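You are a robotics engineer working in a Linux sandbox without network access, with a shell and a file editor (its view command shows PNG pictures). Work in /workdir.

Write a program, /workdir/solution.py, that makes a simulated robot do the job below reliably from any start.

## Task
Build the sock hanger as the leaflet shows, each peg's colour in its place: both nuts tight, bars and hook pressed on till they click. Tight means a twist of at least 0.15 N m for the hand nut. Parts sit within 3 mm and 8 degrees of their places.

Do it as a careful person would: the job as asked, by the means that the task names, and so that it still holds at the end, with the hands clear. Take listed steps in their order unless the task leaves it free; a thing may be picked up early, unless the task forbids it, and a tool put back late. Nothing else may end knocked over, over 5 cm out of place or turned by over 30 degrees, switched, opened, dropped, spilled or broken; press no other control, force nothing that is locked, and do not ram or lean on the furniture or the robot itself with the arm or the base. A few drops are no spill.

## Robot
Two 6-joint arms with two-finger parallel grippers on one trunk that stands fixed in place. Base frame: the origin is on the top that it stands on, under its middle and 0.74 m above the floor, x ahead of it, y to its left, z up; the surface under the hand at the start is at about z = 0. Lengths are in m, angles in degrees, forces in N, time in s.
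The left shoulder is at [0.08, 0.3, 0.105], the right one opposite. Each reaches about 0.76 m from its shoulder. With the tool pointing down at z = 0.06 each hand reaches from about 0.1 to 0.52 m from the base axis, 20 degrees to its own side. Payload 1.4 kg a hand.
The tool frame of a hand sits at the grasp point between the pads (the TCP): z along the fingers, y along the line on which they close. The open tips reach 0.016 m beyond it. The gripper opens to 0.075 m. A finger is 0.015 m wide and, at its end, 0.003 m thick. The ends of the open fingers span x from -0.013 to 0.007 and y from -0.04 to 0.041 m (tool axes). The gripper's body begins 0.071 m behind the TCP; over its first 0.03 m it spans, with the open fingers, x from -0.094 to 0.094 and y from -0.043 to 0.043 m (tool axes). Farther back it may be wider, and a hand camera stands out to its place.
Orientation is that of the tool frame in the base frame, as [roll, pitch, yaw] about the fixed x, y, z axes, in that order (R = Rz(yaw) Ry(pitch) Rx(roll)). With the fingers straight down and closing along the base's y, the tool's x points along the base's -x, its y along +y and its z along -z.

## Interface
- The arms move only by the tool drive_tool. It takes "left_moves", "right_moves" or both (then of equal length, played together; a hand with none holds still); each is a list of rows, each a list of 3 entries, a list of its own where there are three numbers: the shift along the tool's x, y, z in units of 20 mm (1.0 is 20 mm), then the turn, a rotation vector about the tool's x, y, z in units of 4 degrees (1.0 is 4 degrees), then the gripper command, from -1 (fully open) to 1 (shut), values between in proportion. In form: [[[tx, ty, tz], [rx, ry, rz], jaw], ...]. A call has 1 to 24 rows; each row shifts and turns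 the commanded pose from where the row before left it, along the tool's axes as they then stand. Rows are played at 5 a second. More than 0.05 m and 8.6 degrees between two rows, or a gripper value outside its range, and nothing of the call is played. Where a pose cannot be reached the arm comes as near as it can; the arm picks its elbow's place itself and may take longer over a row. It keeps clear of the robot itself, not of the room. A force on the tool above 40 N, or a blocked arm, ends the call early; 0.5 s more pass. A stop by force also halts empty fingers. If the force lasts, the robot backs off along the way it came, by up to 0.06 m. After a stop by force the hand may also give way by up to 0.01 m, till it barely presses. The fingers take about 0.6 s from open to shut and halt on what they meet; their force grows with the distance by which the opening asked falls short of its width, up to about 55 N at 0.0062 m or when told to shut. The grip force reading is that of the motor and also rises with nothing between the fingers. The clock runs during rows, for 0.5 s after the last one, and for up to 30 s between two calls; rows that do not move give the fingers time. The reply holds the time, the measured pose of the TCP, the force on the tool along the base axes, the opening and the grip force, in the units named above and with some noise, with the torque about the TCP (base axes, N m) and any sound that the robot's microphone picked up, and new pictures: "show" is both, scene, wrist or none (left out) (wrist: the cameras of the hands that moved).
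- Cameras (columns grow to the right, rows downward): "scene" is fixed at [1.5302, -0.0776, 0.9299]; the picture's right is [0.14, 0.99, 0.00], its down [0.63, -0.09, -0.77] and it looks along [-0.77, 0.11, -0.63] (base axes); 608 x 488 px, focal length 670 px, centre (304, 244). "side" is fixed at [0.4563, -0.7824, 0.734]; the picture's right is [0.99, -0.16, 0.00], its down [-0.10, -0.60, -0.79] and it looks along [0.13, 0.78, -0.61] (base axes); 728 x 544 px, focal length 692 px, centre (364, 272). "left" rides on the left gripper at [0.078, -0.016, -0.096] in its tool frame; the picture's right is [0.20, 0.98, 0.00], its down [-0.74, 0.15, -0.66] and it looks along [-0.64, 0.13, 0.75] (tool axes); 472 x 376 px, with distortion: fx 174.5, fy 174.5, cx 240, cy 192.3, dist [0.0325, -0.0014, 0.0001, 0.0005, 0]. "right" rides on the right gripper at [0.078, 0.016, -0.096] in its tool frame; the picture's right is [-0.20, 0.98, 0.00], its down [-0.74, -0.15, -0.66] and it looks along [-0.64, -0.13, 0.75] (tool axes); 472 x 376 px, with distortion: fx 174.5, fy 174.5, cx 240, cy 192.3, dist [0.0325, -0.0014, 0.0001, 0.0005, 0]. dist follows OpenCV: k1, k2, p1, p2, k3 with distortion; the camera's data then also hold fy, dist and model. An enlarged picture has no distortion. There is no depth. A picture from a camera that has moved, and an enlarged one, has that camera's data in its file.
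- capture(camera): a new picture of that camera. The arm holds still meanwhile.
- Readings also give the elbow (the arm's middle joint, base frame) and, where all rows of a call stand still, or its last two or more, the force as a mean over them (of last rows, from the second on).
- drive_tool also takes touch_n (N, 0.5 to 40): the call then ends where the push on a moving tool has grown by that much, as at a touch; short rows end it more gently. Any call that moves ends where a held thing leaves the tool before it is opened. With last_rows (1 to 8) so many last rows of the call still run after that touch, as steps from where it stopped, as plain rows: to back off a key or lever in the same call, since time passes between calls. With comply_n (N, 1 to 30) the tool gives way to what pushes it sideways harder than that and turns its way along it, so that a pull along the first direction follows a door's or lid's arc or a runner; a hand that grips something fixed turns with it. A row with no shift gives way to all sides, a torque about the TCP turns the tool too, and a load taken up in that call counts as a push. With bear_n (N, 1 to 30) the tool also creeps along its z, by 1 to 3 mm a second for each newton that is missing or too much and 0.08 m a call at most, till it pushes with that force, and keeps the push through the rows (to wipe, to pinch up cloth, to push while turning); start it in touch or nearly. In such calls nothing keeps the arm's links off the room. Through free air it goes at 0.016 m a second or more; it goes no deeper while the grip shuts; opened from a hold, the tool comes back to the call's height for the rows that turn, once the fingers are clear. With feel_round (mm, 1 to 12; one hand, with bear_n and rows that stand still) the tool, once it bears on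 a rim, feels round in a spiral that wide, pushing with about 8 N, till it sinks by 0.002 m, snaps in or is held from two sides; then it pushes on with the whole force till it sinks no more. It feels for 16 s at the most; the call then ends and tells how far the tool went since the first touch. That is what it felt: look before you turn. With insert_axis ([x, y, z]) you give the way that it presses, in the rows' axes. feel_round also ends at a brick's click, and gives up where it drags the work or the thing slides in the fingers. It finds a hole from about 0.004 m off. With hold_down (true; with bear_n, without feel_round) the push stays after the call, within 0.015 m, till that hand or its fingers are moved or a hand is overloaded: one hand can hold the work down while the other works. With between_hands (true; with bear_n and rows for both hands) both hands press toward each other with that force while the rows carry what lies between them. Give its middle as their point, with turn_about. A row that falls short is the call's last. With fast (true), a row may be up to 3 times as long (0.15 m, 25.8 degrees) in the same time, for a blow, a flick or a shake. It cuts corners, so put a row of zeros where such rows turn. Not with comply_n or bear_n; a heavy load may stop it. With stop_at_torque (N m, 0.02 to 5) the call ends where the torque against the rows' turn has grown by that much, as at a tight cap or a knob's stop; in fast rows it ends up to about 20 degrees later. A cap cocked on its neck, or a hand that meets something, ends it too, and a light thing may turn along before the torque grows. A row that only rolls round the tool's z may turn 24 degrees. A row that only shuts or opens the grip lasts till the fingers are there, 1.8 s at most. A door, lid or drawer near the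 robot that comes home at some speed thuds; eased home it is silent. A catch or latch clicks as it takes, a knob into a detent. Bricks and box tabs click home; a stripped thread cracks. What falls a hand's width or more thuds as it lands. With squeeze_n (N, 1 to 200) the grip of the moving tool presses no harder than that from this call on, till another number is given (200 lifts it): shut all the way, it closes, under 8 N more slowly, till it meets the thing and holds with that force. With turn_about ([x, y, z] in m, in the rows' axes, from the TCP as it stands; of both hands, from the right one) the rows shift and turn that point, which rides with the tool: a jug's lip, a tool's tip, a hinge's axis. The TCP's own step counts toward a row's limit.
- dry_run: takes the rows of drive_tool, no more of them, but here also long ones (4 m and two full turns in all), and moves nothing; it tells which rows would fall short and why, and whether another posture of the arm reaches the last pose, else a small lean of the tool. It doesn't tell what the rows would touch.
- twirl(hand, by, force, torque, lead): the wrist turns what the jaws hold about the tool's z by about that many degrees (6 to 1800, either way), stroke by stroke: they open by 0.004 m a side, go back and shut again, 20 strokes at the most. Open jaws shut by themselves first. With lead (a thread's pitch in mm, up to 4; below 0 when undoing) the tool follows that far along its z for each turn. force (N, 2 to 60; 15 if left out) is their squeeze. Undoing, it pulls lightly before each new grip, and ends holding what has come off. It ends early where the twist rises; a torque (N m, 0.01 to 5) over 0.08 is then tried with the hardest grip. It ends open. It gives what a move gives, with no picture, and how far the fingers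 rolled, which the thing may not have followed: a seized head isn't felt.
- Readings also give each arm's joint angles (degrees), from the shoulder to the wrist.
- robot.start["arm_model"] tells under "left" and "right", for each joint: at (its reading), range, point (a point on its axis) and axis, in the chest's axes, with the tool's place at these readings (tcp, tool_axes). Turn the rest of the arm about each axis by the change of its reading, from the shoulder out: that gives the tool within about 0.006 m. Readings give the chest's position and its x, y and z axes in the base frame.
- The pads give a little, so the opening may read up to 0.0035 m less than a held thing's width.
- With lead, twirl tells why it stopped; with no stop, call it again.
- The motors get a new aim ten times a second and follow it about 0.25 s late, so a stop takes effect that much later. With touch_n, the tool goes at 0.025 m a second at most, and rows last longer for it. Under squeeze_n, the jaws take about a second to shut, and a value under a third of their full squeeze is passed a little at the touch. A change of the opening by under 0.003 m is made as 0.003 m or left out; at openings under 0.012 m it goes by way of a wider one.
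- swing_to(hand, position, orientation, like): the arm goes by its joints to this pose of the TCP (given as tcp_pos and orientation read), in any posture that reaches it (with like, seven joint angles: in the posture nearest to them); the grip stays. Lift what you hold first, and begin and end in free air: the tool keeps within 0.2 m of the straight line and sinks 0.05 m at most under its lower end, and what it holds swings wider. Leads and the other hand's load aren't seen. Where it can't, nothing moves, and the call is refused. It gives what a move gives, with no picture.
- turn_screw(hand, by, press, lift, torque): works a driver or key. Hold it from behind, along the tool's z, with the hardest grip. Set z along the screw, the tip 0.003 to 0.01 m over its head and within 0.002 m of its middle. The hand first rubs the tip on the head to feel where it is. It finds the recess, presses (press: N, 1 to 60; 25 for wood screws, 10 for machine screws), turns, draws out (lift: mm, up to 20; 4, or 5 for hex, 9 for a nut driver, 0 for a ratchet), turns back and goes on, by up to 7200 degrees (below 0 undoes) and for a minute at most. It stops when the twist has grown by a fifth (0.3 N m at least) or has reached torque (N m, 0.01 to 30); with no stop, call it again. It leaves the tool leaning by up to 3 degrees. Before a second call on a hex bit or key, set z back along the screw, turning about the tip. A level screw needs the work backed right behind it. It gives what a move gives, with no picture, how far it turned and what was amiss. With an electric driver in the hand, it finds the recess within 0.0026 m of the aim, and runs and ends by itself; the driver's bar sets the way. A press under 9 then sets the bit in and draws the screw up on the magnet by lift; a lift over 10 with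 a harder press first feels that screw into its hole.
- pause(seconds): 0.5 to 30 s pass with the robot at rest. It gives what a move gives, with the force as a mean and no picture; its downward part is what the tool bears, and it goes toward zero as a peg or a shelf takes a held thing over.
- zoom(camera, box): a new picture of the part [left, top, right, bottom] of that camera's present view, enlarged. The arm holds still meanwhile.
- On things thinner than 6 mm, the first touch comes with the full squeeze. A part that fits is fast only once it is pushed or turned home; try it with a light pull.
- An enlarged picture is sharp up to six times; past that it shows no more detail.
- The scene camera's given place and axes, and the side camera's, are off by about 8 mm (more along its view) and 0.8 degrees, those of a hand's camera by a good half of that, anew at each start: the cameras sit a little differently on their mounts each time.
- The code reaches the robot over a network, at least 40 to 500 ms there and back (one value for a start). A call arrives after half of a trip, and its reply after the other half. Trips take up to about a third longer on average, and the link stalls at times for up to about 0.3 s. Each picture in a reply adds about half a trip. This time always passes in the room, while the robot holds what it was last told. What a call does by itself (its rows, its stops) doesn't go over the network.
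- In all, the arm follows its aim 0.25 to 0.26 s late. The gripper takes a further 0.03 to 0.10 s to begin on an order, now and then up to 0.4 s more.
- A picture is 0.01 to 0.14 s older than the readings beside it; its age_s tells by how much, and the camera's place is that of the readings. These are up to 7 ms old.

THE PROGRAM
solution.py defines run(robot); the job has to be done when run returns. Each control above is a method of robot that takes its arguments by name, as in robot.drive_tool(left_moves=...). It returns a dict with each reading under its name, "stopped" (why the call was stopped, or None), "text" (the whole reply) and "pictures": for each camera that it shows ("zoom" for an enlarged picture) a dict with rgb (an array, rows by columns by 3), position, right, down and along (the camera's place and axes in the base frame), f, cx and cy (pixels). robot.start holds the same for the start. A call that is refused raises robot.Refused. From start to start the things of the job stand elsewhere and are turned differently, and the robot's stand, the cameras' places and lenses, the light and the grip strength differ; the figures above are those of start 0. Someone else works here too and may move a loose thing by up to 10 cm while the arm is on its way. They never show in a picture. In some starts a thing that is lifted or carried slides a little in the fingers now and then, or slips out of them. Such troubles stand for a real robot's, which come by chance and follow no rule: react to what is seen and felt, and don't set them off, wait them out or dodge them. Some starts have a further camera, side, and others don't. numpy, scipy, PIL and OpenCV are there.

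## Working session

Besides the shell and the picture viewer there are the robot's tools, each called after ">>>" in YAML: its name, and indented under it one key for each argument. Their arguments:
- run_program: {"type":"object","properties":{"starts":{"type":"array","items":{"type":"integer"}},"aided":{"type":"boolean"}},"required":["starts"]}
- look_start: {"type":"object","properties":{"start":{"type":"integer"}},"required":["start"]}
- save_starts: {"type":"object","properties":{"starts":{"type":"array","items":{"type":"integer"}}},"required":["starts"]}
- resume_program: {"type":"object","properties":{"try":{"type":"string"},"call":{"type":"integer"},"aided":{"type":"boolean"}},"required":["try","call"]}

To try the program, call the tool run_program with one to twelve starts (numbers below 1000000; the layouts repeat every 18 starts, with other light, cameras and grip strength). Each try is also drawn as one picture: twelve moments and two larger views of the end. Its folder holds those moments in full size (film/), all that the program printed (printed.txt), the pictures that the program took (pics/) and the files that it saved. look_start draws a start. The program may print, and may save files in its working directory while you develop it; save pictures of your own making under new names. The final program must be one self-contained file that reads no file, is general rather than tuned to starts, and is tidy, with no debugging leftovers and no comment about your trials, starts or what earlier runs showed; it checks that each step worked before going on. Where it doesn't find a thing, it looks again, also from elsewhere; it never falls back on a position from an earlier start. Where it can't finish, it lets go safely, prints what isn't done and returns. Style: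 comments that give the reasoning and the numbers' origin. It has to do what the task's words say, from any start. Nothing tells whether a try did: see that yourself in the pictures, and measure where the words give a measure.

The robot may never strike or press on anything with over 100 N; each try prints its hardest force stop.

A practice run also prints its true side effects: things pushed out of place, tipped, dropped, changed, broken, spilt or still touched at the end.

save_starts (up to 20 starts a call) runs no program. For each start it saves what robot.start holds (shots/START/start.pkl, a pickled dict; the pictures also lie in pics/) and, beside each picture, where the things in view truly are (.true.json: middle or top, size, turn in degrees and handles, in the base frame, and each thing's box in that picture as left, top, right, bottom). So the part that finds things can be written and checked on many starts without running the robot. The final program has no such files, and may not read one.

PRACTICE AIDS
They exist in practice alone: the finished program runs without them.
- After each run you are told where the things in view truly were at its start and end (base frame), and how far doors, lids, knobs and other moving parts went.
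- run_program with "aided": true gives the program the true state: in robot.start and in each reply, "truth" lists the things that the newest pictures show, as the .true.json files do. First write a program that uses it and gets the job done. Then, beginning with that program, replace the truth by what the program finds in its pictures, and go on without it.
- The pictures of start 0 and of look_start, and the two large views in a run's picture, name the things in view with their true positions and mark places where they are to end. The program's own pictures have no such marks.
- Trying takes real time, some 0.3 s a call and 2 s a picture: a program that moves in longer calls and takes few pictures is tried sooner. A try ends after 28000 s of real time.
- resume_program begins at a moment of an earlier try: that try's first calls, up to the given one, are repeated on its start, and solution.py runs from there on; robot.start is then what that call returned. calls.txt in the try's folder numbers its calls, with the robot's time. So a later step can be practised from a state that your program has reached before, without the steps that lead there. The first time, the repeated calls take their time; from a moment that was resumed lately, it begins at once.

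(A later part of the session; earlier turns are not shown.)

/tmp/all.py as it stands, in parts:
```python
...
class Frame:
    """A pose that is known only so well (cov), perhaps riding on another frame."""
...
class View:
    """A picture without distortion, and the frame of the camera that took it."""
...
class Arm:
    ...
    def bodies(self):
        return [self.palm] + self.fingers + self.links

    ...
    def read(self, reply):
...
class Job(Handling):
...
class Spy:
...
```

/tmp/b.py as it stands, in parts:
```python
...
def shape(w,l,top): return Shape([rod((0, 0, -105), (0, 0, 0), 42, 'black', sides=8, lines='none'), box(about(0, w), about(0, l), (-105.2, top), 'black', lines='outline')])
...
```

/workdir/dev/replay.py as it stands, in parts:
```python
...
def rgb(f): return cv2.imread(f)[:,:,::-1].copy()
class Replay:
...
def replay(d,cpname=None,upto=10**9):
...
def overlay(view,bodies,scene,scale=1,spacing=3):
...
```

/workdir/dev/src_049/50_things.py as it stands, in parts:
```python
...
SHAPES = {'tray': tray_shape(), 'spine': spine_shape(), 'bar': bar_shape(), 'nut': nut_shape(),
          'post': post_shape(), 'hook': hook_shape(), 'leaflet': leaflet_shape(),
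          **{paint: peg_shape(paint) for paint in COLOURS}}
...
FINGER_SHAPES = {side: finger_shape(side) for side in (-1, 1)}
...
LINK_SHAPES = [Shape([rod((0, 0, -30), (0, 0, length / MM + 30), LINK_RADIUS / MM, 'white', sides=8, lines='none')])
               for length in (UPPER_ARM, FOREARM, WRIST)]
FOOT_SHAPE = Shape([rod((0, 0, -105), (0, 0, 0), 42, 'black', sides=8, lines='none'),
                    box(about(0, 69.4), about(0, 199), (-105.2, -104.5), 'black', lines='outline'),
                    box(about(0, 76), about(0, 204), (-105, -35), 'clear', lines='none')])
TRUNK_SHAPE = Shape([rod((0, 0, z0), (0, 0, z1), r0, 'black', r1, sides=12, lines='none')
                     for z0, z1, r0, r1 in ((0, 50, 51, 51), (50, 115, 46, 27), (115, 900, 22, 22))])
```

View /workdir/view/m79.png

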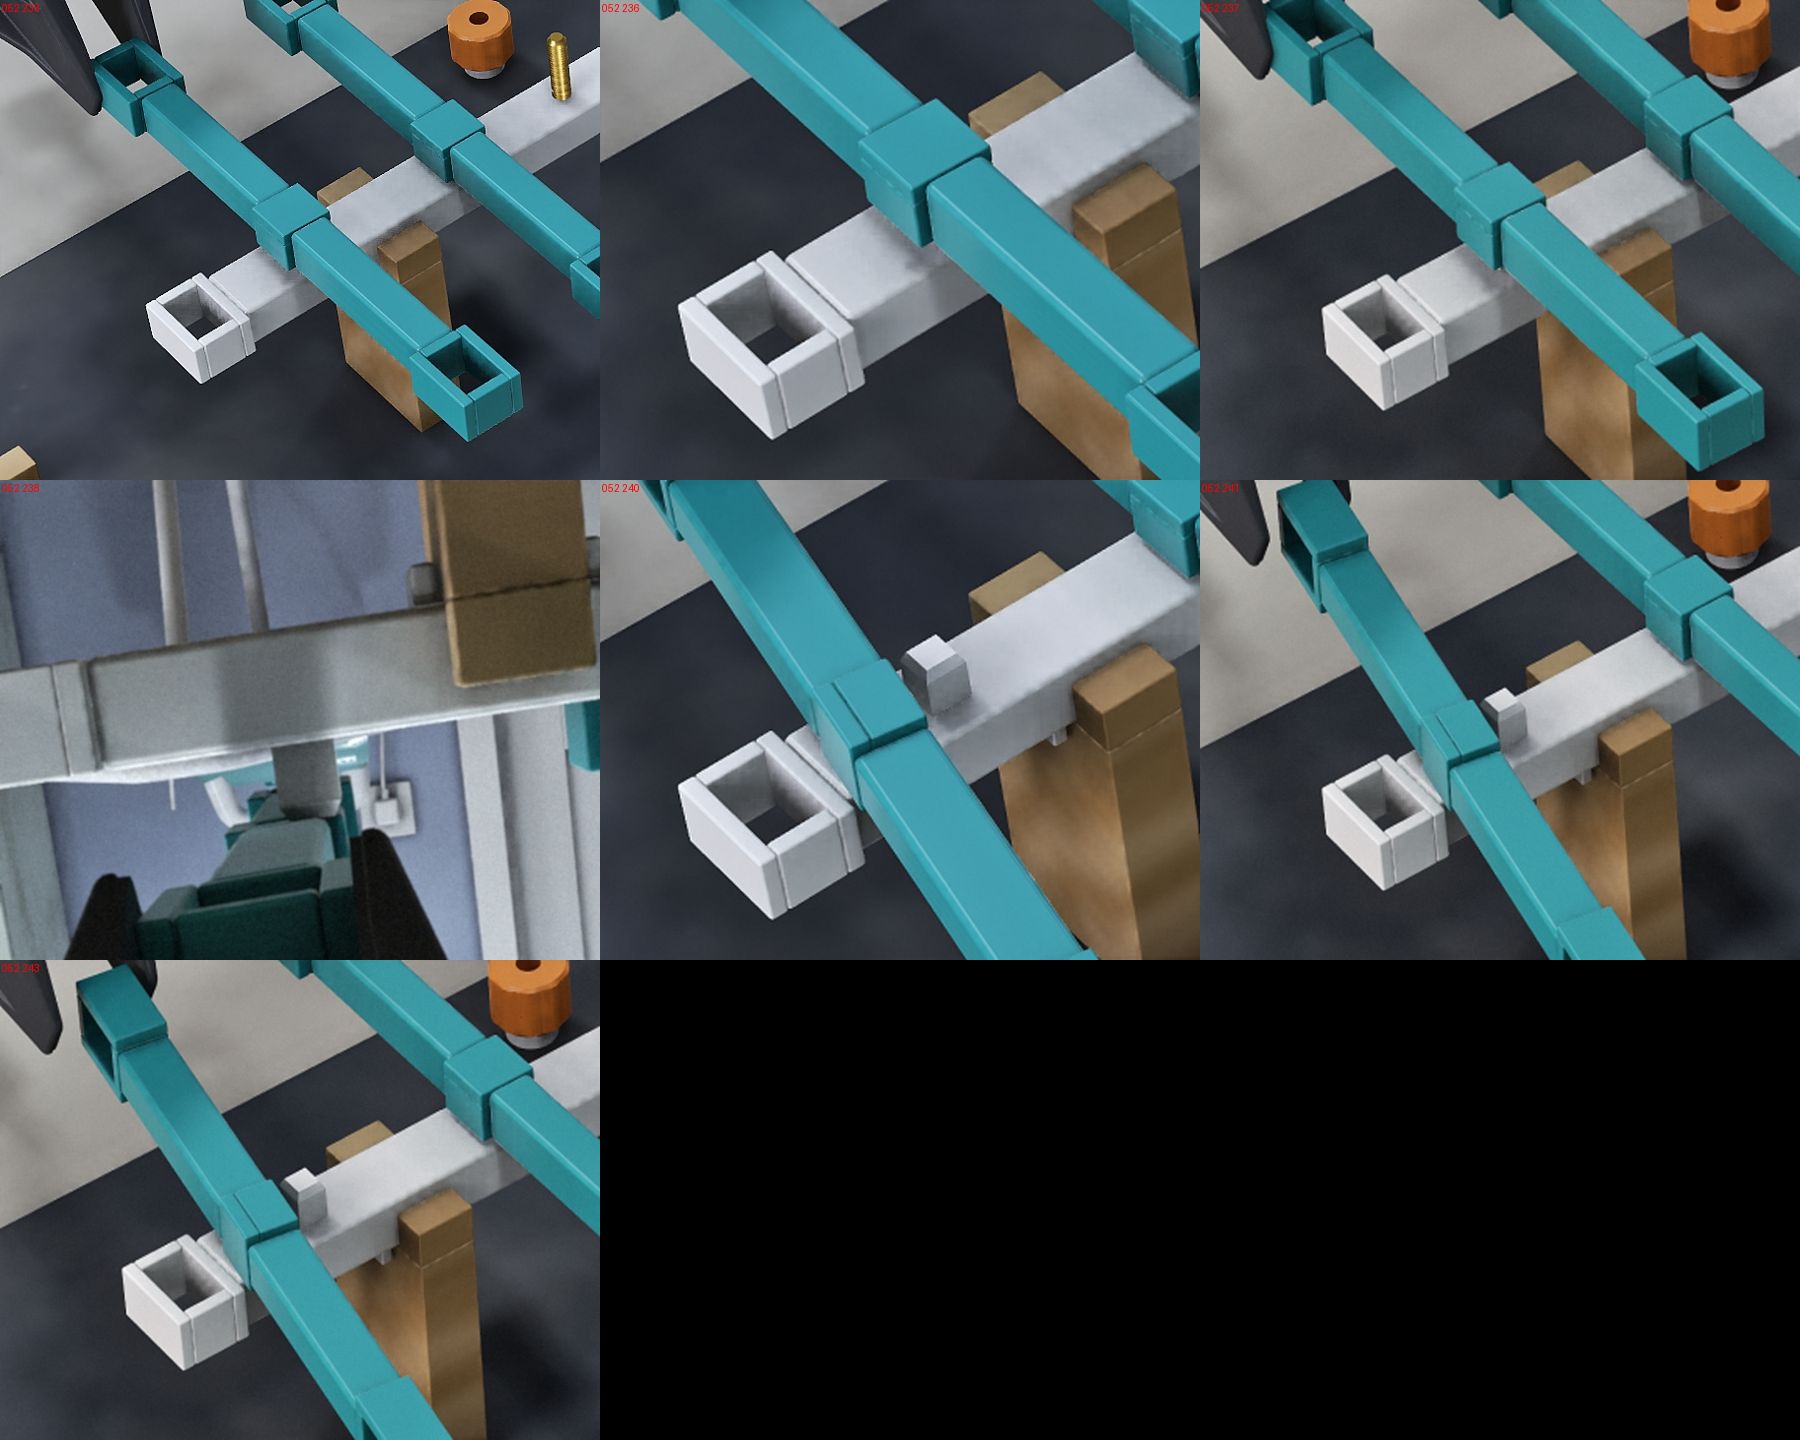

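```bash
cd /workdir; ls dev | tr '\n' ' '; echo; cat dev/replay.py; grep -l "Outline" dev/*.py; cat src/30_vision.py
```

```text
aims.py an17.py an5.py ba.pkl ba.py ba0.py ba2.pkl ba2.py bias.py build.sh calib.py calls.py drift.py drops.py e10.py e11.py e12.py e13.py e14.py e15.py e16.py e17.py e18.py e19.py e2.py e20.py e21.py e22.py e23.py e24.py e25.py e26.py e27.py e28.py e29.py e3.py e30.py e31.py e32.py e4.py e5.py e6.py e7.py e8.py e9.py ed.py env.py explib.py feas.py fing.pkl fing0.py fing1.py gapstat.py gba.py hooks.py jlog.py kin0.py leaf.py leaf2.py leaf3.py leaf4.py leaf5.py leaflets.pkl lg.py mock.py model.py montage.py off.py pecks.py pk.sh post1.py post2.py post3.py pp.py reads.py replay.py right.py sim.py snaps.py src_038 src_039 src_041 src_042 src_043 src_044 src_045 src_046 src_049 strokes.py sv.py t1.py t10.py t11.py t12.py t2.py t3.py t4.py t5.py t6.py t7.py t8.py t9.py tight.py tr.sh tri.py tv.sh xlib.py zm.py 
"""Replays a logged run offline: calls get the logged replies, whatever their arguments."""
import sys,os,glob,json,pickle
os.chdir('/workdir')
exec(compile(''.join(open(f).read() for f in sorted(glob.glob('src/*.py'))+['dev/hooks.py']),'/tmp/all.py','exec'))
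open('/tmp/all.py','w').write(''.join(open(f).read() for f in sorted(glob.glob('src/*.py'))+['dev/hooks.py']))
sys.path.insert(0,'/workdir/dev')
from montage import montage
class End(BaseException): pass
NOSIDE=['046']
def rgb(f): return cv2.imread(f)[:,:,::-1].copy()
class Replay:
    class Refused(Exception): pass
    def __init__(s,d,upto=10**9):
        s.d=d=d if '/' in d else 'runs/'+d; S,s.log,s.fits=pickle.load(open(d+'/log.pkl','rb')); s.i=0; s.upto=upto
        S['pictures']={os.path.basename(f)[4:-4]:dict(json.load(open(f[:-4]+'.json')),rgb=rgb(f)) for f in glob.glob(d+'/pics/000_*.png')}
        if os.path.basename(d)[:3] in NOSIDE: S['pictures'].pop('side',None)
        s.start=S
        fs=sorted(glob.glob(d+'/pics/*_zoom.png'),key=lambda f:int(os.path.basename(f).split('_')[0])); ns=[e[0] for e in s.log if e[1]=='zoom']
        s.files=dict(zip(ns,fs[len(fs)-len(ns):]))
    def seek(s,n): s.i=[e[0] for e in s.log].index(n+1)
    def __getattr__(s,name):
        if name.startswith('__'): raise AttributeError(name)
        def g(**kw):
            if s.i>=len(s.log) or s.log[s.i][0]>s.upto: raise End('end of log')
            n,nm,k,r,note=s.log[s.i]
            if nm!=name or k.get('camera')!=kw.get('camera'): raise End(f'diverged at {n}: logged {nm} {k.get("camera")}, asked {name} {kw.get("camera")}')
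            s.i+=1; r=dict(r)
            if nm=='zoom': r['pictures']={'zoom':dict(r['pictures']['zoom'],rgb=rgb(s.files[n]))}
            return r
        return g
def replay(d,cpname=None,upto=10**9):
    global CHECKPOINT
    LINES.clear(); LOG.clear(); FITS.clear()
    r=Replay(d,upto); rb=Spy(r)
    if cpname:
        CHECKPOINT=base64.b64encode(open(cpname if '/' in cpname else f'{r.d}/cp_{cpname}.pkl','rb').read()); c=restore(rb)
        if rb.n<r.log[-1][0]: r.seek(rb.n)
    else: c=Job(rb); rb.cell=c
    return c
def checkpoint(c,name): pass
def overlay(view,bodies,scene,scale=1,spacing=3):
    im=cv2.resize(view.rgb[:,:,::-1].copy(),None,fx=scale,fy=scale,interpolation=cv2.INTER_CUBIC)
    scene=[b for b in scene if view.shows(b)]
    for b in bodies:
        if not view.shows(b): continue
        o=Outline(view,b,scene,spacing/scale)
        for (u,v),pl in zip(o.start,o.plain):
            im[min(int((v+.5)*scale),im.shape[0]-1),min(int((u+.5)*scale),im.shape[1]-1)]=(0,255,0) if pl else (255,0,255)
    return im
def put(a,q,w=None):
    q=a.joints(q) if np.ndim(q)==2 else q
    a.q=a.reading_for(q); a.q=a.reading_for(q); a.place()
    if w is not None:
        a.width=w
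        for f,s in zip(a.fingers,(-1,1)): f.T=shift(y=s*w/2)
dev/ba.py
dev/env.py
dev/gba.py
dev/model.py
dev/replay.py

# ---------------------------------------------------------------- fitting shapes to pictures

class Frame:
    """A pose that is known only so well (cov), perhaps riding on another frame."""

    def __init__(self, T, cov=None, parent=None, shape=None, name=''):
        self.T, self.cov, self.parent, self.shape, self.name = T, cov, parent, shape, name

    def world(self):
        return self.T if self.parent is None else self.parent.world() @ self.T

    def chain(self):
        return [self] + (self.parent.chain() if self.parent else [])


ROOM = Frame(np.eye(4))


def colour_features(rgb):
    """Log brightness and two chroma values; shading changes only the first."""
    rgb = np.asarray(rgb, np.float32) + 14  # the offset keeps the grain of dark areas small
    total = rgb.sum(-1)
    return np.stack([0.5 * np.log(total), 2.2 * (rgb[..., 0] - rgb[..., 2]) / total,
                     1.3 * (2 * rgb[..., 1] - rgb[..., 0] - rgb[..., 2]) / total], -1)


PAINT_FEATURES = colour_features(list(PAINT.values()))


def camera_pose(picture):
    axes = np.array([picture['right'], picture['down'], picture['along']], float).T
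    return pose(Rotation.from_matrix(axes).as_matrix(), picture['position'])


class View:
    """A picture without distortion, and the frame of the camera that took it."""

    def __init__(self, picture, eye):
        self.rgb, self.eye = np.asarray(picture['rgb']), eye
        self.f, self.centre = picture['f'], np.array([picture['cx'], picture['cy']]) - 0.5
        self.size = np.array(self.rgb.shape[1::-1])
        self.blurred, self.shades = {}, []

    def features(self, blur):
        if blur not in self.blurred:
            self.blurred[blur] = colour_features(cv2.GaussianBlur(self.rgb.astype(np.float32), (0, 0), blur))
        return self.blurred[blur]

    def pixels(self, points):
        local = apply(inv(self.eye.world()), points)
        return self.centre + self.f * local[..., :2] / np.maximum(local[..., 2:], 1e-3)

    def rays(self, pixels):
        flat = (np.asarray(pixels, float) - self.centre) / self.f
        return unit(np.concatenate([flat, np.ones_like(flat[..., :1])], -1)) @ self.eye.world()[:3, :3].T

    def shows(self, body):
        """Whether the ball round a body reaches into the picture."""
        x, y, z = apply(inv(self.eye.world()) @ body.world(), body.shape.middle)
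        low, high = -self.centre / self.f, (self.size - self.centre) / self.f
        inside = np.r_[(x, y) - low * z, high * z - (x, y)] / np.hypot(1, np.r_[low, high])
        return min(inside.min(), z) > -body.shape.radius

    def on_level(self, pixels, height):
        rays, origin = self.rays(pixels), self.eye.world()[:3, 3]
        return origin + rays * (height - origin[2]) / rays[..., 2:]


def first_hits(bodies, origin, rays, own=None, skip=None):
    distance, paint = np.full(len(rays), np.inf), np.full(len(rays), -1)
    for body in bodies:
        T = body.world()
        start = (origin - T[:3, 3]) @ T[:3, :3]
        to_middle = T[:3, :3] @ (body.shape.middle - start)
        beside = to_middle @ to_middle - np.maximum(rays @ to_middle, 0) ** 2
        near = np.nonzero(beside < body.shape.radius ** 2)[0]
        if len(near):
            d, p = body.shape.cast(start, rays[near] @ T[:3, :3], skip[near] if body is own else None)
            paint[near], distance[near] = np.where(d < distance[near], p, paint[near]), np.minimum(d, distance[near])
    return distance, paint


class Outline:
    """Points along those edges of a body that a view should show, with the colour step
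    that is to be expected across each."""

    def __init__(self, view, body, scene, spacing):
        self.view, self.body = view, body
        shape, to_body = body.shape, inv(body.world()) @ view.eye.world()
        eye, to_cam = to_body[:3, 3], inv(to_body)
        sight = (shape.a + shape.b) / 2 - eye
        front1, front2 = np.sum(shape.n1 * sight, 1) < 0, np.sum(shape.n2 * sight, 1) < 0
        edges = np.nonzero(shape.drawn & ((front1 != front2) | (front1 & shape.sharp)))[0]
        a, b = apply(to_cam, shape.a[edges]), apply(to_cam, shape.b[edges])

        # Cut the edges to the field of view, then space the points evenly in the picture.
        low, high = (4 - view.centre) / view.f, (view.size - 5 - view.centre) / view.f
        walls = np.array([[1, 0, -low[0]], [-1, 0, high[0]], [0, 1, -low[1]], [0, -1, high[1]], [0, 0, 1]]).T
        room_a, room_b = (p @ walls - [0, 0, 0, 0, 0.015] for p in (a, b))
        cut = room_a / np.where(room_a == room_b, 1e-12, room_a - room_b)
        t0, t1 = np.where(room_a < 0, cut, 0).max(1), np.where(room_b < 0, cut, 1).min(1)
        keep = (t0 < t1) & ~((room_a < 0) & (room_b < 0)).any(1)
        edges, a, b, t0, t1 = edges[keep], a[keep], b[keep], t0[keep], t1[keep]
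        a, b = a + t0[:, None] * (b - a), a + t1[:, None] * (b - a)
        length = view.f * np.linalg.norm(a[:, :2] / a[:, 2:] - b[:, :2] / b[:, 2:], axis=1)
        count = np.floor(length / spacing + (edges * 0.618) % 1).astype(int)
        which = np.repeat(np.arange(len(edges)), count)
        s = (np.arange(len(which)) - np.repeat(np.cumsum(count) - count, count) + 0.5) / count[which]
        s = s * a[which, 2] / (s * a[which, 2] + (1 - s) * b[which, 2])
        edge, t = edges[which], t0[which] + s * (t1 - t0)[which]

        # A rounded edge shows where the line of sight grazes it; a crease shows at its crest.
        run = shape.b[edge] - shape.a[edge]
        core = shape.a[edge] + t[:, None] * run
        crest = unit(shape.n1[edge] + shape.n2[edge])
        out = unit(np.cross(run, core - eye))
        out *= np.where(np.sum(out * crest, 1) < 0, -1, 1)[:, None]
        rim = (front1 != front2)[edge]
        bulge = np.where(rim[:, None], out, crest)
        local = core + shape.r[edge, None] * bulge
        sight = (local - eye) @ body.world()[:3, :3].T
        distance = np.linalg.norm(sight, axis=1)
        behind, paint = first_hits(scene, view.eye.world()[:3, 3], unit(sight), body, shape.owner[edge])
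        own = shape.paints[shape.owner[edge]]
        slack = 0.8 * MM + 1.5 * shape.r[edge]
        seen = (behind > distance - slack) & ~((behind < distance + slack) & (paint == own))

        # Shading can reverse a small step in brightness, but hardly a large one, nor one in hue.
        step = np.where((rim & (paint >= 0))[:, None], PAINT_FEATURES[paint] - PAINT_FEATURES[own], 0)
        step[:, 1:] = np.where((rim & (paint < 0))[:, None], -PAINT_FEATURES[own, 1:], step[:, 1:])
        hued = np.linalg.norm(step[:, 1:], axis=1) > 0.3
        step[:, 0] *= np.where(hued, 0.2, np.abs(step[:, 0]) > 0.3)
        step[~hued, 1:] = 0
        self.step = unit(step)[seen]
        self.plain = (rim & (paint != own))[seen]
        self.local, self.edge, self.t, self.bulge = local[seen], edge[seen], t[seen], bulge[seen]
        normal = (out @ to_cam[:3, :3].T)[seen]
        self.normal = unit(normal[:, :2])
        self.start = view.pixels(apply(body.world(), self.local))

    def offsets(self):
        """How far each point lies outside the place where it was drawn (pixels)."""
        return np.sum((self.view.pixels(apply(self.body.world(), self.local)) - self.start) * self.normal, 1)

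    def gradient(self):
        """The change of the offsets as the points move along the base axes."""
        eye = self.view.eye.world()
        cam = apply(inv(eye) @ self.body.world(), self.local)
        rate = np.c_[self.normal, -np.sum(self.normal * cam[:, :2], 1) / cam[:, 2]] * self.view.f / cam[:, 2:]
        return rate @ eye[:3, :3].T

    def jacobian(self, free):
        points, rate = apply(self.body.world(), self.local), self.gradient()
        out = np.zeros((len(points), 6 * len(free)))
        for i, frame in enumerate(free):
            sign = (frame in self.body.chain()) - (frame in self.view.eye.chain())
            if sign:
                T = frame.world()
                out[:, 6 * i:6 * i + 6] = sign * np.c_[rate @ T[:3, :3], np.cross(points - T[:3, 3], rate) @ T[:3, :3]]
        return out

    def profile(self, steps, pitch, blur):
        """How much the picture looks like each point's edge, at `steps` places to either side."""
        along = np.arange(-steps - 1, steps + 2) * pitch
        total = 0
        for aside in (-1.5, 0.0, 1.5):
            at = (self.start + aside * pitch * self.normal[:, ::-1] * (1, -1))[:, None] + along[:, None] * self.normal[:, None]
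            total = total + cv2.remap(self.view.features(blur), at.astype(np.float32), None, cv2.INTER_LINEAR,
                                      borderMode=cv2.BORDER_REPLICATE)
        slope = (total[:, 2:] - total[:, :-2]) * (blur + 0.7) / (6 * pitch)
        size = np.linalg.norm(slope, axis=2)
        agree = np.einsum('nsk,nk->ns', slope, self.step)
        known = self.step.any(1)[:, None]
        return np.where(known, np.clip(agree, 0, None) * 0.6 + 0.4 * size * (agree > 0), 0.6 * size)


def edge_score(strength):
    return strength / (strength + 0.04)  # a slope of 0.04 is a faint edge, some four times the grain


def edge_peaks(strength, pitch, most=4):
    """Places (pixels) and strengths of the best few edges in each profile."""
    mid, before, after = strength[:, 1:-1], strength[:, :-2], strength[:, 2:]
    peak = np.where((mid > before) & (mid >= after) & (mid > 0.012), mid, 0)
    best = np.argsort(-peak, 1)[:, :most]
    mid, before, after, peak = (np.take_along_axis(v, best, 1) for v in (mid, before, after, peak))
    fine = 0.5 * (before - after) / np.minimum(before - 2 * mid + after, -1e-9)
    return (best + 1 - strength.shape[1] // 2 + np.clip(fine, -0.5, 0.5)) * pitch, peak


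class Fit:
    """Moves the free frames, within their uncertainty, till the bodies' edges lie on edges
    in the views. `scene` is all that can hide them or lie behind them."""

    NOISE = 1.2  # pixels; more than an edge's scatter, since neighbouring points err alike

    def __init__(self, views, bodies, scene, free):
        self.views, self.bodies, self.scene, self.free = views, bodies, scene, free
        self.priors = [frame.T.copy() for frame in free]
        self.prior_cov = np.zeros((6 * len(free),) * 2)
        for i, frame in enumerate(free):
            self.prior_cov[6 * i:6 * i + 6, 6 * i:6 * i + 6] = frame.cov
        self.prior_info = np.linalg.inv(self.prior_cov)
        self.cov, self.outlines, self.matched = self.prior_cov, [], {}
        self.random = np.random.default_rng(0)

    def draw(self, spacing):
        drawn = []
        for view in self.views:
            scene = [body for body in self.scene + view.shades if view.shows(body)]
            drawn += [Outline(view, body, scene, spacing) for body in self.bodies if body in scene]
        self.outlines = [o for o in drawn if len(o.local)]
        return bool(self.outlines)

    def strayed(self):
        return np.concatenate([pose_step(prior, frame.T) for prior, frame in zip(self.priors, self.free)])

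    def move(self, step):
        for i, frame in enumerate(self.free):
            frame.T = step_pose(frame.T, step[6 * i:6 * i + 6])

    def jacobian(self):
        return np.concatenate([o.jacobian(self.free) for o in self.outlines])

    def search(self, scale):
        """Tries many poses at random and closes in on the best; this gets past wrong edges
        that would trap the refinement. Returns how widely it looked (pixels)."""
        if not self.draw(9):
            return 0.0
        J, cov = self.jacobian(), self.prior_cov * scale ** 2
        width = float(np.clip(3 * np.percentile(np.sqrt(np.sum(J @ cov * J, 1)), 80), 4, 90))
        pitch = max(1.0, width / 24)
        steps = int(width / pitch) + 2
        strength = np.concatenate([o.profile(steps, pitch, round(max(1.0, 0.7 * pitch), 1)) for o in self.outlines])
        some = self.random.permutation(len(J))[:500]
        J, score = (J[some] / pitch).astype(np.float32), edge_score(strength[some]).astype(np.float32)
        score -= score.mean(1, keepdims=True)
        score[:, [0, -1]] = 0
        mean, strayed, rows = np.zeros(len(cov)), self.strayed(), np.arange(len(J)) * score.shape[1]
        for soften in (3.0, 2.2, 1.6, 1.2, 0.9, 0.6, 0.4):
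            soft = cv2.GaussianBlur(score, (2 * int(3 * soften) + 3, 1), soften).ravel()
            trials = mean + self.random.standard_normal((1200, len(cov))) @ np.linalg.cholesky(cov).T
            at = np.clip(trials.astype(np.float32) @ J.T + steps + 0.5, 0, 2 * steps).astype(np.int32)
            far = np.sum((trials + strayed) @ self.prior_info * (trials + strayed), 1)
            best = trials[np.argsort(0.1 * far - soft[at + rows].sum(1))[:40]]
            mean, cov = best[:15].mean(0), 1.2 * np.cov(best.T) + 0.08 * cov
        self.move(mean)
        return width

    def refine(self, widths):
        """Least squares on the nearest likely edges, with an ever narrower idea of near."""
        self.matched = {}
        if not self.draw(6):
            return
        steps = int(2.5 * widths[0]) + 2
        place, strength = edge_peaks(np.concatenate([o.profile(steps, 1.0, 0.9) for o in self.outlines]), 1.0)
        merit = edge_score(strength) * np.sqrt(strength / np.maximum(strength[:, :1], 1e-9))
        rows = np.arange(len(place))
        for width in widths:
            J = self.jacobian()
            miss = place - np.concatenate([o.offsets() for o in self.outlines])[:, None]
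            likely = merit * np.exp(-0.5 * (miss / width) ** 2)
            pick = likely.argmax(1)
            miss, weight = miss[rows, pick], likely[rows, pick] / self.NOISE ** 2
            self.cov = np.linalg.inv(J.T * weight @ J + self.prior_info)
            self.move(self.cov @ (J.T @ (weight * miss) - self.prior_info @ self.strayed()))
        found = np.split((np.abs(miss) < 1.5) & (strength[rows, pick] > 0.02),
                         np.cumsum([len(o.local) for o in self.outlines])[:-1])
        self.matched = {(o.view, o.body): hit[o.plain] for o, hit in zip(self.outlines, found)}

    def solve(self, tries=1):
        """Further tries start from poses drawn at random, and the one that finds most edges counts."""
        results = []
        for attempt in range(tries):
            if attempt:
                self.undo()
                self.move(np.linalg.cholesky(self.prior_cov) @ self.random.standard_normal(len(self.prior_cov)))
            scale = 1.0
            while self.search(scale) > 14 and scale > 0.05:
                scale *= 0.35
            self.refine((4, 3, 2.5, 2))
            self.refine((2, 1.5, 1.2, 1, 1))
            results.append((self.rating(), [frame.T for frame in self.free], self.cov, self.matched))
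        _, Ts, self.cov, self.matched = best_of(results)
        for frame, T in zip(self.free, Ts):
            frame.T = T
        return self

    def support(self, body=None, view=None):
        """Which share of the expected outline was found, and how many points that is of."""
        hits = [hit for (v, b), hit in self.matched.items() if body in (None, b) and view in (None, v)]
        hits = np.concatenate(hits) if hits else np.zeros(0)
        return (float(hits.mean()) if len(hits) else 0.0), len(hits)

    def rating(self):
        support, count = self.support()
        return support * count / (count + 15)

    def shows(self, body=None, least=0.4, view=None):
        """Whether enough of an outline was found; the fewer its points, the less they tell against it."""
        support, count = self.support(body, view)
        return support > least - 1 / math.sqrt(count + 1)

    def agrees(self):
        """A right fit finds 0.6 to 0.9 of the outlines in each view, and a wrong one 0.45 at most."""
        return all(self.shows(least=0.55, view=view) for view in self.views)

    def cov_of(self, frame):
        i = 6 * self.free.index(frame)
        return self.cov[i:i + 6, i:i + 6]

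    def undo(self):
        for frame, prior in zip(self.free, self.priors):
            frame.T = prior.copy()
```

```bash
cd /workdir; export OMP_NUM_THREADS=1 OPENBLAS_NUM_THREADS=1; cat > dev/ov.py <<'EOF'
"""Overlay of logged fits: ov.py OUT run fit [fit ...]"""
import sys
exec(open('/workdir/dev/replay.py').read())
r=Replay(sys.argv[2]); ims=[]
c=Job(Spy(r))
for k in map(int,sys.argv[3:]):
    F=r.fits[k]; bodies=[]; fi=0; li=0; pa=0
    for name,T,fitted,free in F['bodies']:
        if name=='palm': sh=c.arms[pa].palm.shape; pa+=1
        elif name=='finger': sh=FINGER_SHAPES[(-1,1)[fi%2]]; fi+=1
        elif name=='link': sh=LINK_SHAPES[li%len(LINK_SHAPES)]; li+=1
        elif name=='foot': sh=FOOT_SHAPE
        elif name=='trunk': sh=TRUNK_SHAPE
        elif name in SHAPES: sh=SHAPES[name]
        else: continue
        bodies.append((Frame(T,shape=sh,name=name),fitted))
    for call,pic,eye in F['views']:
        v=View(dict(pic,rgb=rgb(r.files[call])),Frame(eye))
        im=overlay(v,[b for b,f in bodies if f or b.name=='finger'],[b for b,f in bodies],900/v.size[0],4)
        ims.append(cv2.copyMakeBorder(im,0,max(0,730-im.shape[0]),0,0,0)[:730,:900])
        print(k,call,[(F['bodies'][i][0],round(s,2),n) for (cl,i),(s,n) in F['sup'].items() if cl==call and n])
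while len(ims)%2: ims.append(0*ims[0])
cv2.imwrite(f'view/{sys.argv[1]}.png',np.vstack([np.hstack(ims[i:i+2]) for i in range(0,len(ims),2)]))
EOF
python3 dev/ov.py m80 049_start19 165 166; cat src/50_things.py | sed -n 1,75p
```

```text
165 199 [('tray', 0.92, 112), ('spine', 0.88, 103), ('bar', 0.86, 35), ('bar', 0.37, 19), ('nut', 0.61, 18)]
165 200 [('tray', 0.99, 137), ('spine', 1.0, 142), ('bar', 0.81, 134), ('bar', 0.91, 186), ('nut', 0.91, 54)]
166 203 [('spine', 0.8, 98), ('bar', 1.0, 26), ('bar', 0.2, 15)]
166 204 [('spine', 1.0, 138), ('bar', 0.81, 129), ('bar', 0.99, 179)]


# ---------------------------------------------------------------- the things and the hand

# All sizes are in mm, measured on enlarged pictures. In the frames of the tray (the mat with
# its wooden holders) and of the spine, x runs along the spine, from the racks to the rails.
SPINE_TOP, MAT_TOP, RACK_TOP, RAIL_TOP = 88, 8, 76, 20
TENONS, STUD, SPINE_EYE, BAR_EYE, BEAM = (80, 135), 38, 170.1, 81.8, 14
TENON_HEIGHT, STUD_HEIGHT, PLATE, COLUMN_TOP, POST_TOP = 10, 24, 7, 46, 59
PEG_LENGTH, PEG_HEAD, NUT_HEIGHT = 58, 15, 22
RACK_ROWS, RACK_PITCH = (-228, -272), 46
COLOURS = ('blue', 'yellow', 'red')  # the pegs go by these names


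def eye(x, y, z, wall, paint):
    return [box(x, (y[0], y[0] + wall), z, paint, 0.7), box(x, (y[1] - wall, y[1]), z, paint, 0.7),
            box((x[0], x[0] + wall), y, z, paint, 0.7), box((x[1] - wall, x[1]), y, z, paint, 0.7)]


def hole(x, z, radius):
    return rod((x, 0, z - 0.1), (x, 0, z + 0.02), radius, 'hole', lines='outline')


def tray_shape():
    solids = [box(about(0, 740), about(0, 255), (-3, MAT_TOP), 'mat', 3.5),
              box((-600, 470), (-450, 190), (-5, 0), 'table', lines='none')]
    for side in (-1, 1):
        block = about(side * 107.5, 16.2)
        solids += [box(block, about(0, 40.2), (MAT_TOP, SPINE_TOP - BEAM), 'wood', 0.5),
                   box(block, (10.35, 20.1), (71, 84), 'wood', 0.5), box(block, (-20.1, -10.35), (71, 84), 'wood', 0.5),
                   box((211.7, 358), about(side * 45, 10.6), (MAT_TOP, RAIL_TOP), 'wood', 0.5)]
        solids += [box(about(x, 20), (side * 118, side * 109.8), (MAT_TOP, 74), 'wood', 0.5) for x in RACK_ROWS]
    return Shape(solids + [box(about(x, 20.2), about(0, 236), (68, RACK_TOP), 'wood', 0.5) for x in RACK_ROWS])


def spine_shape():
    solids = [box(about(0, 323), about(0, 20.6), (-BEAM, 0), 'white', 1.9)]
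    for side in (-1, 1):
        solids += eye(about(side * SPINE_EYE, 19.4), about(0, 25.4), (-BEAM, 0), 3.7, 'white')
        x = side * STUD
        solids += [rod((x, 0, 0), (x, 0, 22.2), 2.9, 'brass'), rod((x, 0, 22.2), (x, 0, STUD_HEIGHT), 2.9, 'brass', 2)]
        for x in side * np.array(TENONS):
            solids += [box(about(x, 8), about(0, 8), (-1, 8), 'white', lines='outline'),
                       taper(about(x, 8), about(0, 8), 8, about(x, 6.3), about(0, 6.3), TENON_HEIGHT, 'white')]
    return Shape(solids)


def bar_shape():
    solids = [box(about(0, 12.9), about(0, 140), (0, BEAM), 'teal', 1.6),
              box(about(0, 17), about(0, 16.3), (0, BEAM), 'teal', 0.7)]
    for side in (-1, 1):
        solids += eye(about(0, 19.7), about(side * BAR_EYE, 25.7), (0, BEAM), 4, 'teal')
    return Shape(solids)


def peg_shape(paint):
    widths = [(17.3, 0), (17.3, 16.7), (11.4, 34.8), (13.15, 42.2), (7.65, PEG_LENGTH)]
    return Shape([box(about(0, 13.7), about(0, 23.6), (0, PEG_HEAD), paint, 1.8)] +
                 [taper(about(0, 10.3), about(0, w0), -z0, about(0, 10.3), about(0, w1), -z1, paint)
                  for (w0, z0), (w1, z1) in zip(widths, widths[1:])])


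def nut_shape():
    return Shape([rod((0, 0, 0), (0, 0, 7), 7.1, 'steel'), rod((0, 0, 7), (0, 0, 21), 11, 'orange', sides=24),
                  rod((0, 0, 21), (0, 0, NUT_HEIGHT), 11, 'orange', 10.2, sides=24), hole(0, NUT_HEIGHT, 3)])


def post_shape():
    return Shape([box(about(0, 100), about(0, 22.2), (0, PLATE), 'grey', 0.5),
                  rod((0, 0, PLATE), (0, 0, COLUMN_TOP), 7.5, 'grey'), rod((0, 0, COLUMN_TOP), (0, 0, 57.5), 5, 'grey'),
                  rod((0, 0, 57.5), (0, 0, POST_TOP), 5, 'grey', 4.1), hole(-STUD, PLATE, 3.4), hole(STUD, PLATE, 3.4)])


def hook_shape():
    bend = [(19.2 * math.cos(a), 0, 58.4 + 19.2 * math.sin(a)) for a in np.linspace(239.5, -21, 11) * DEG]
```

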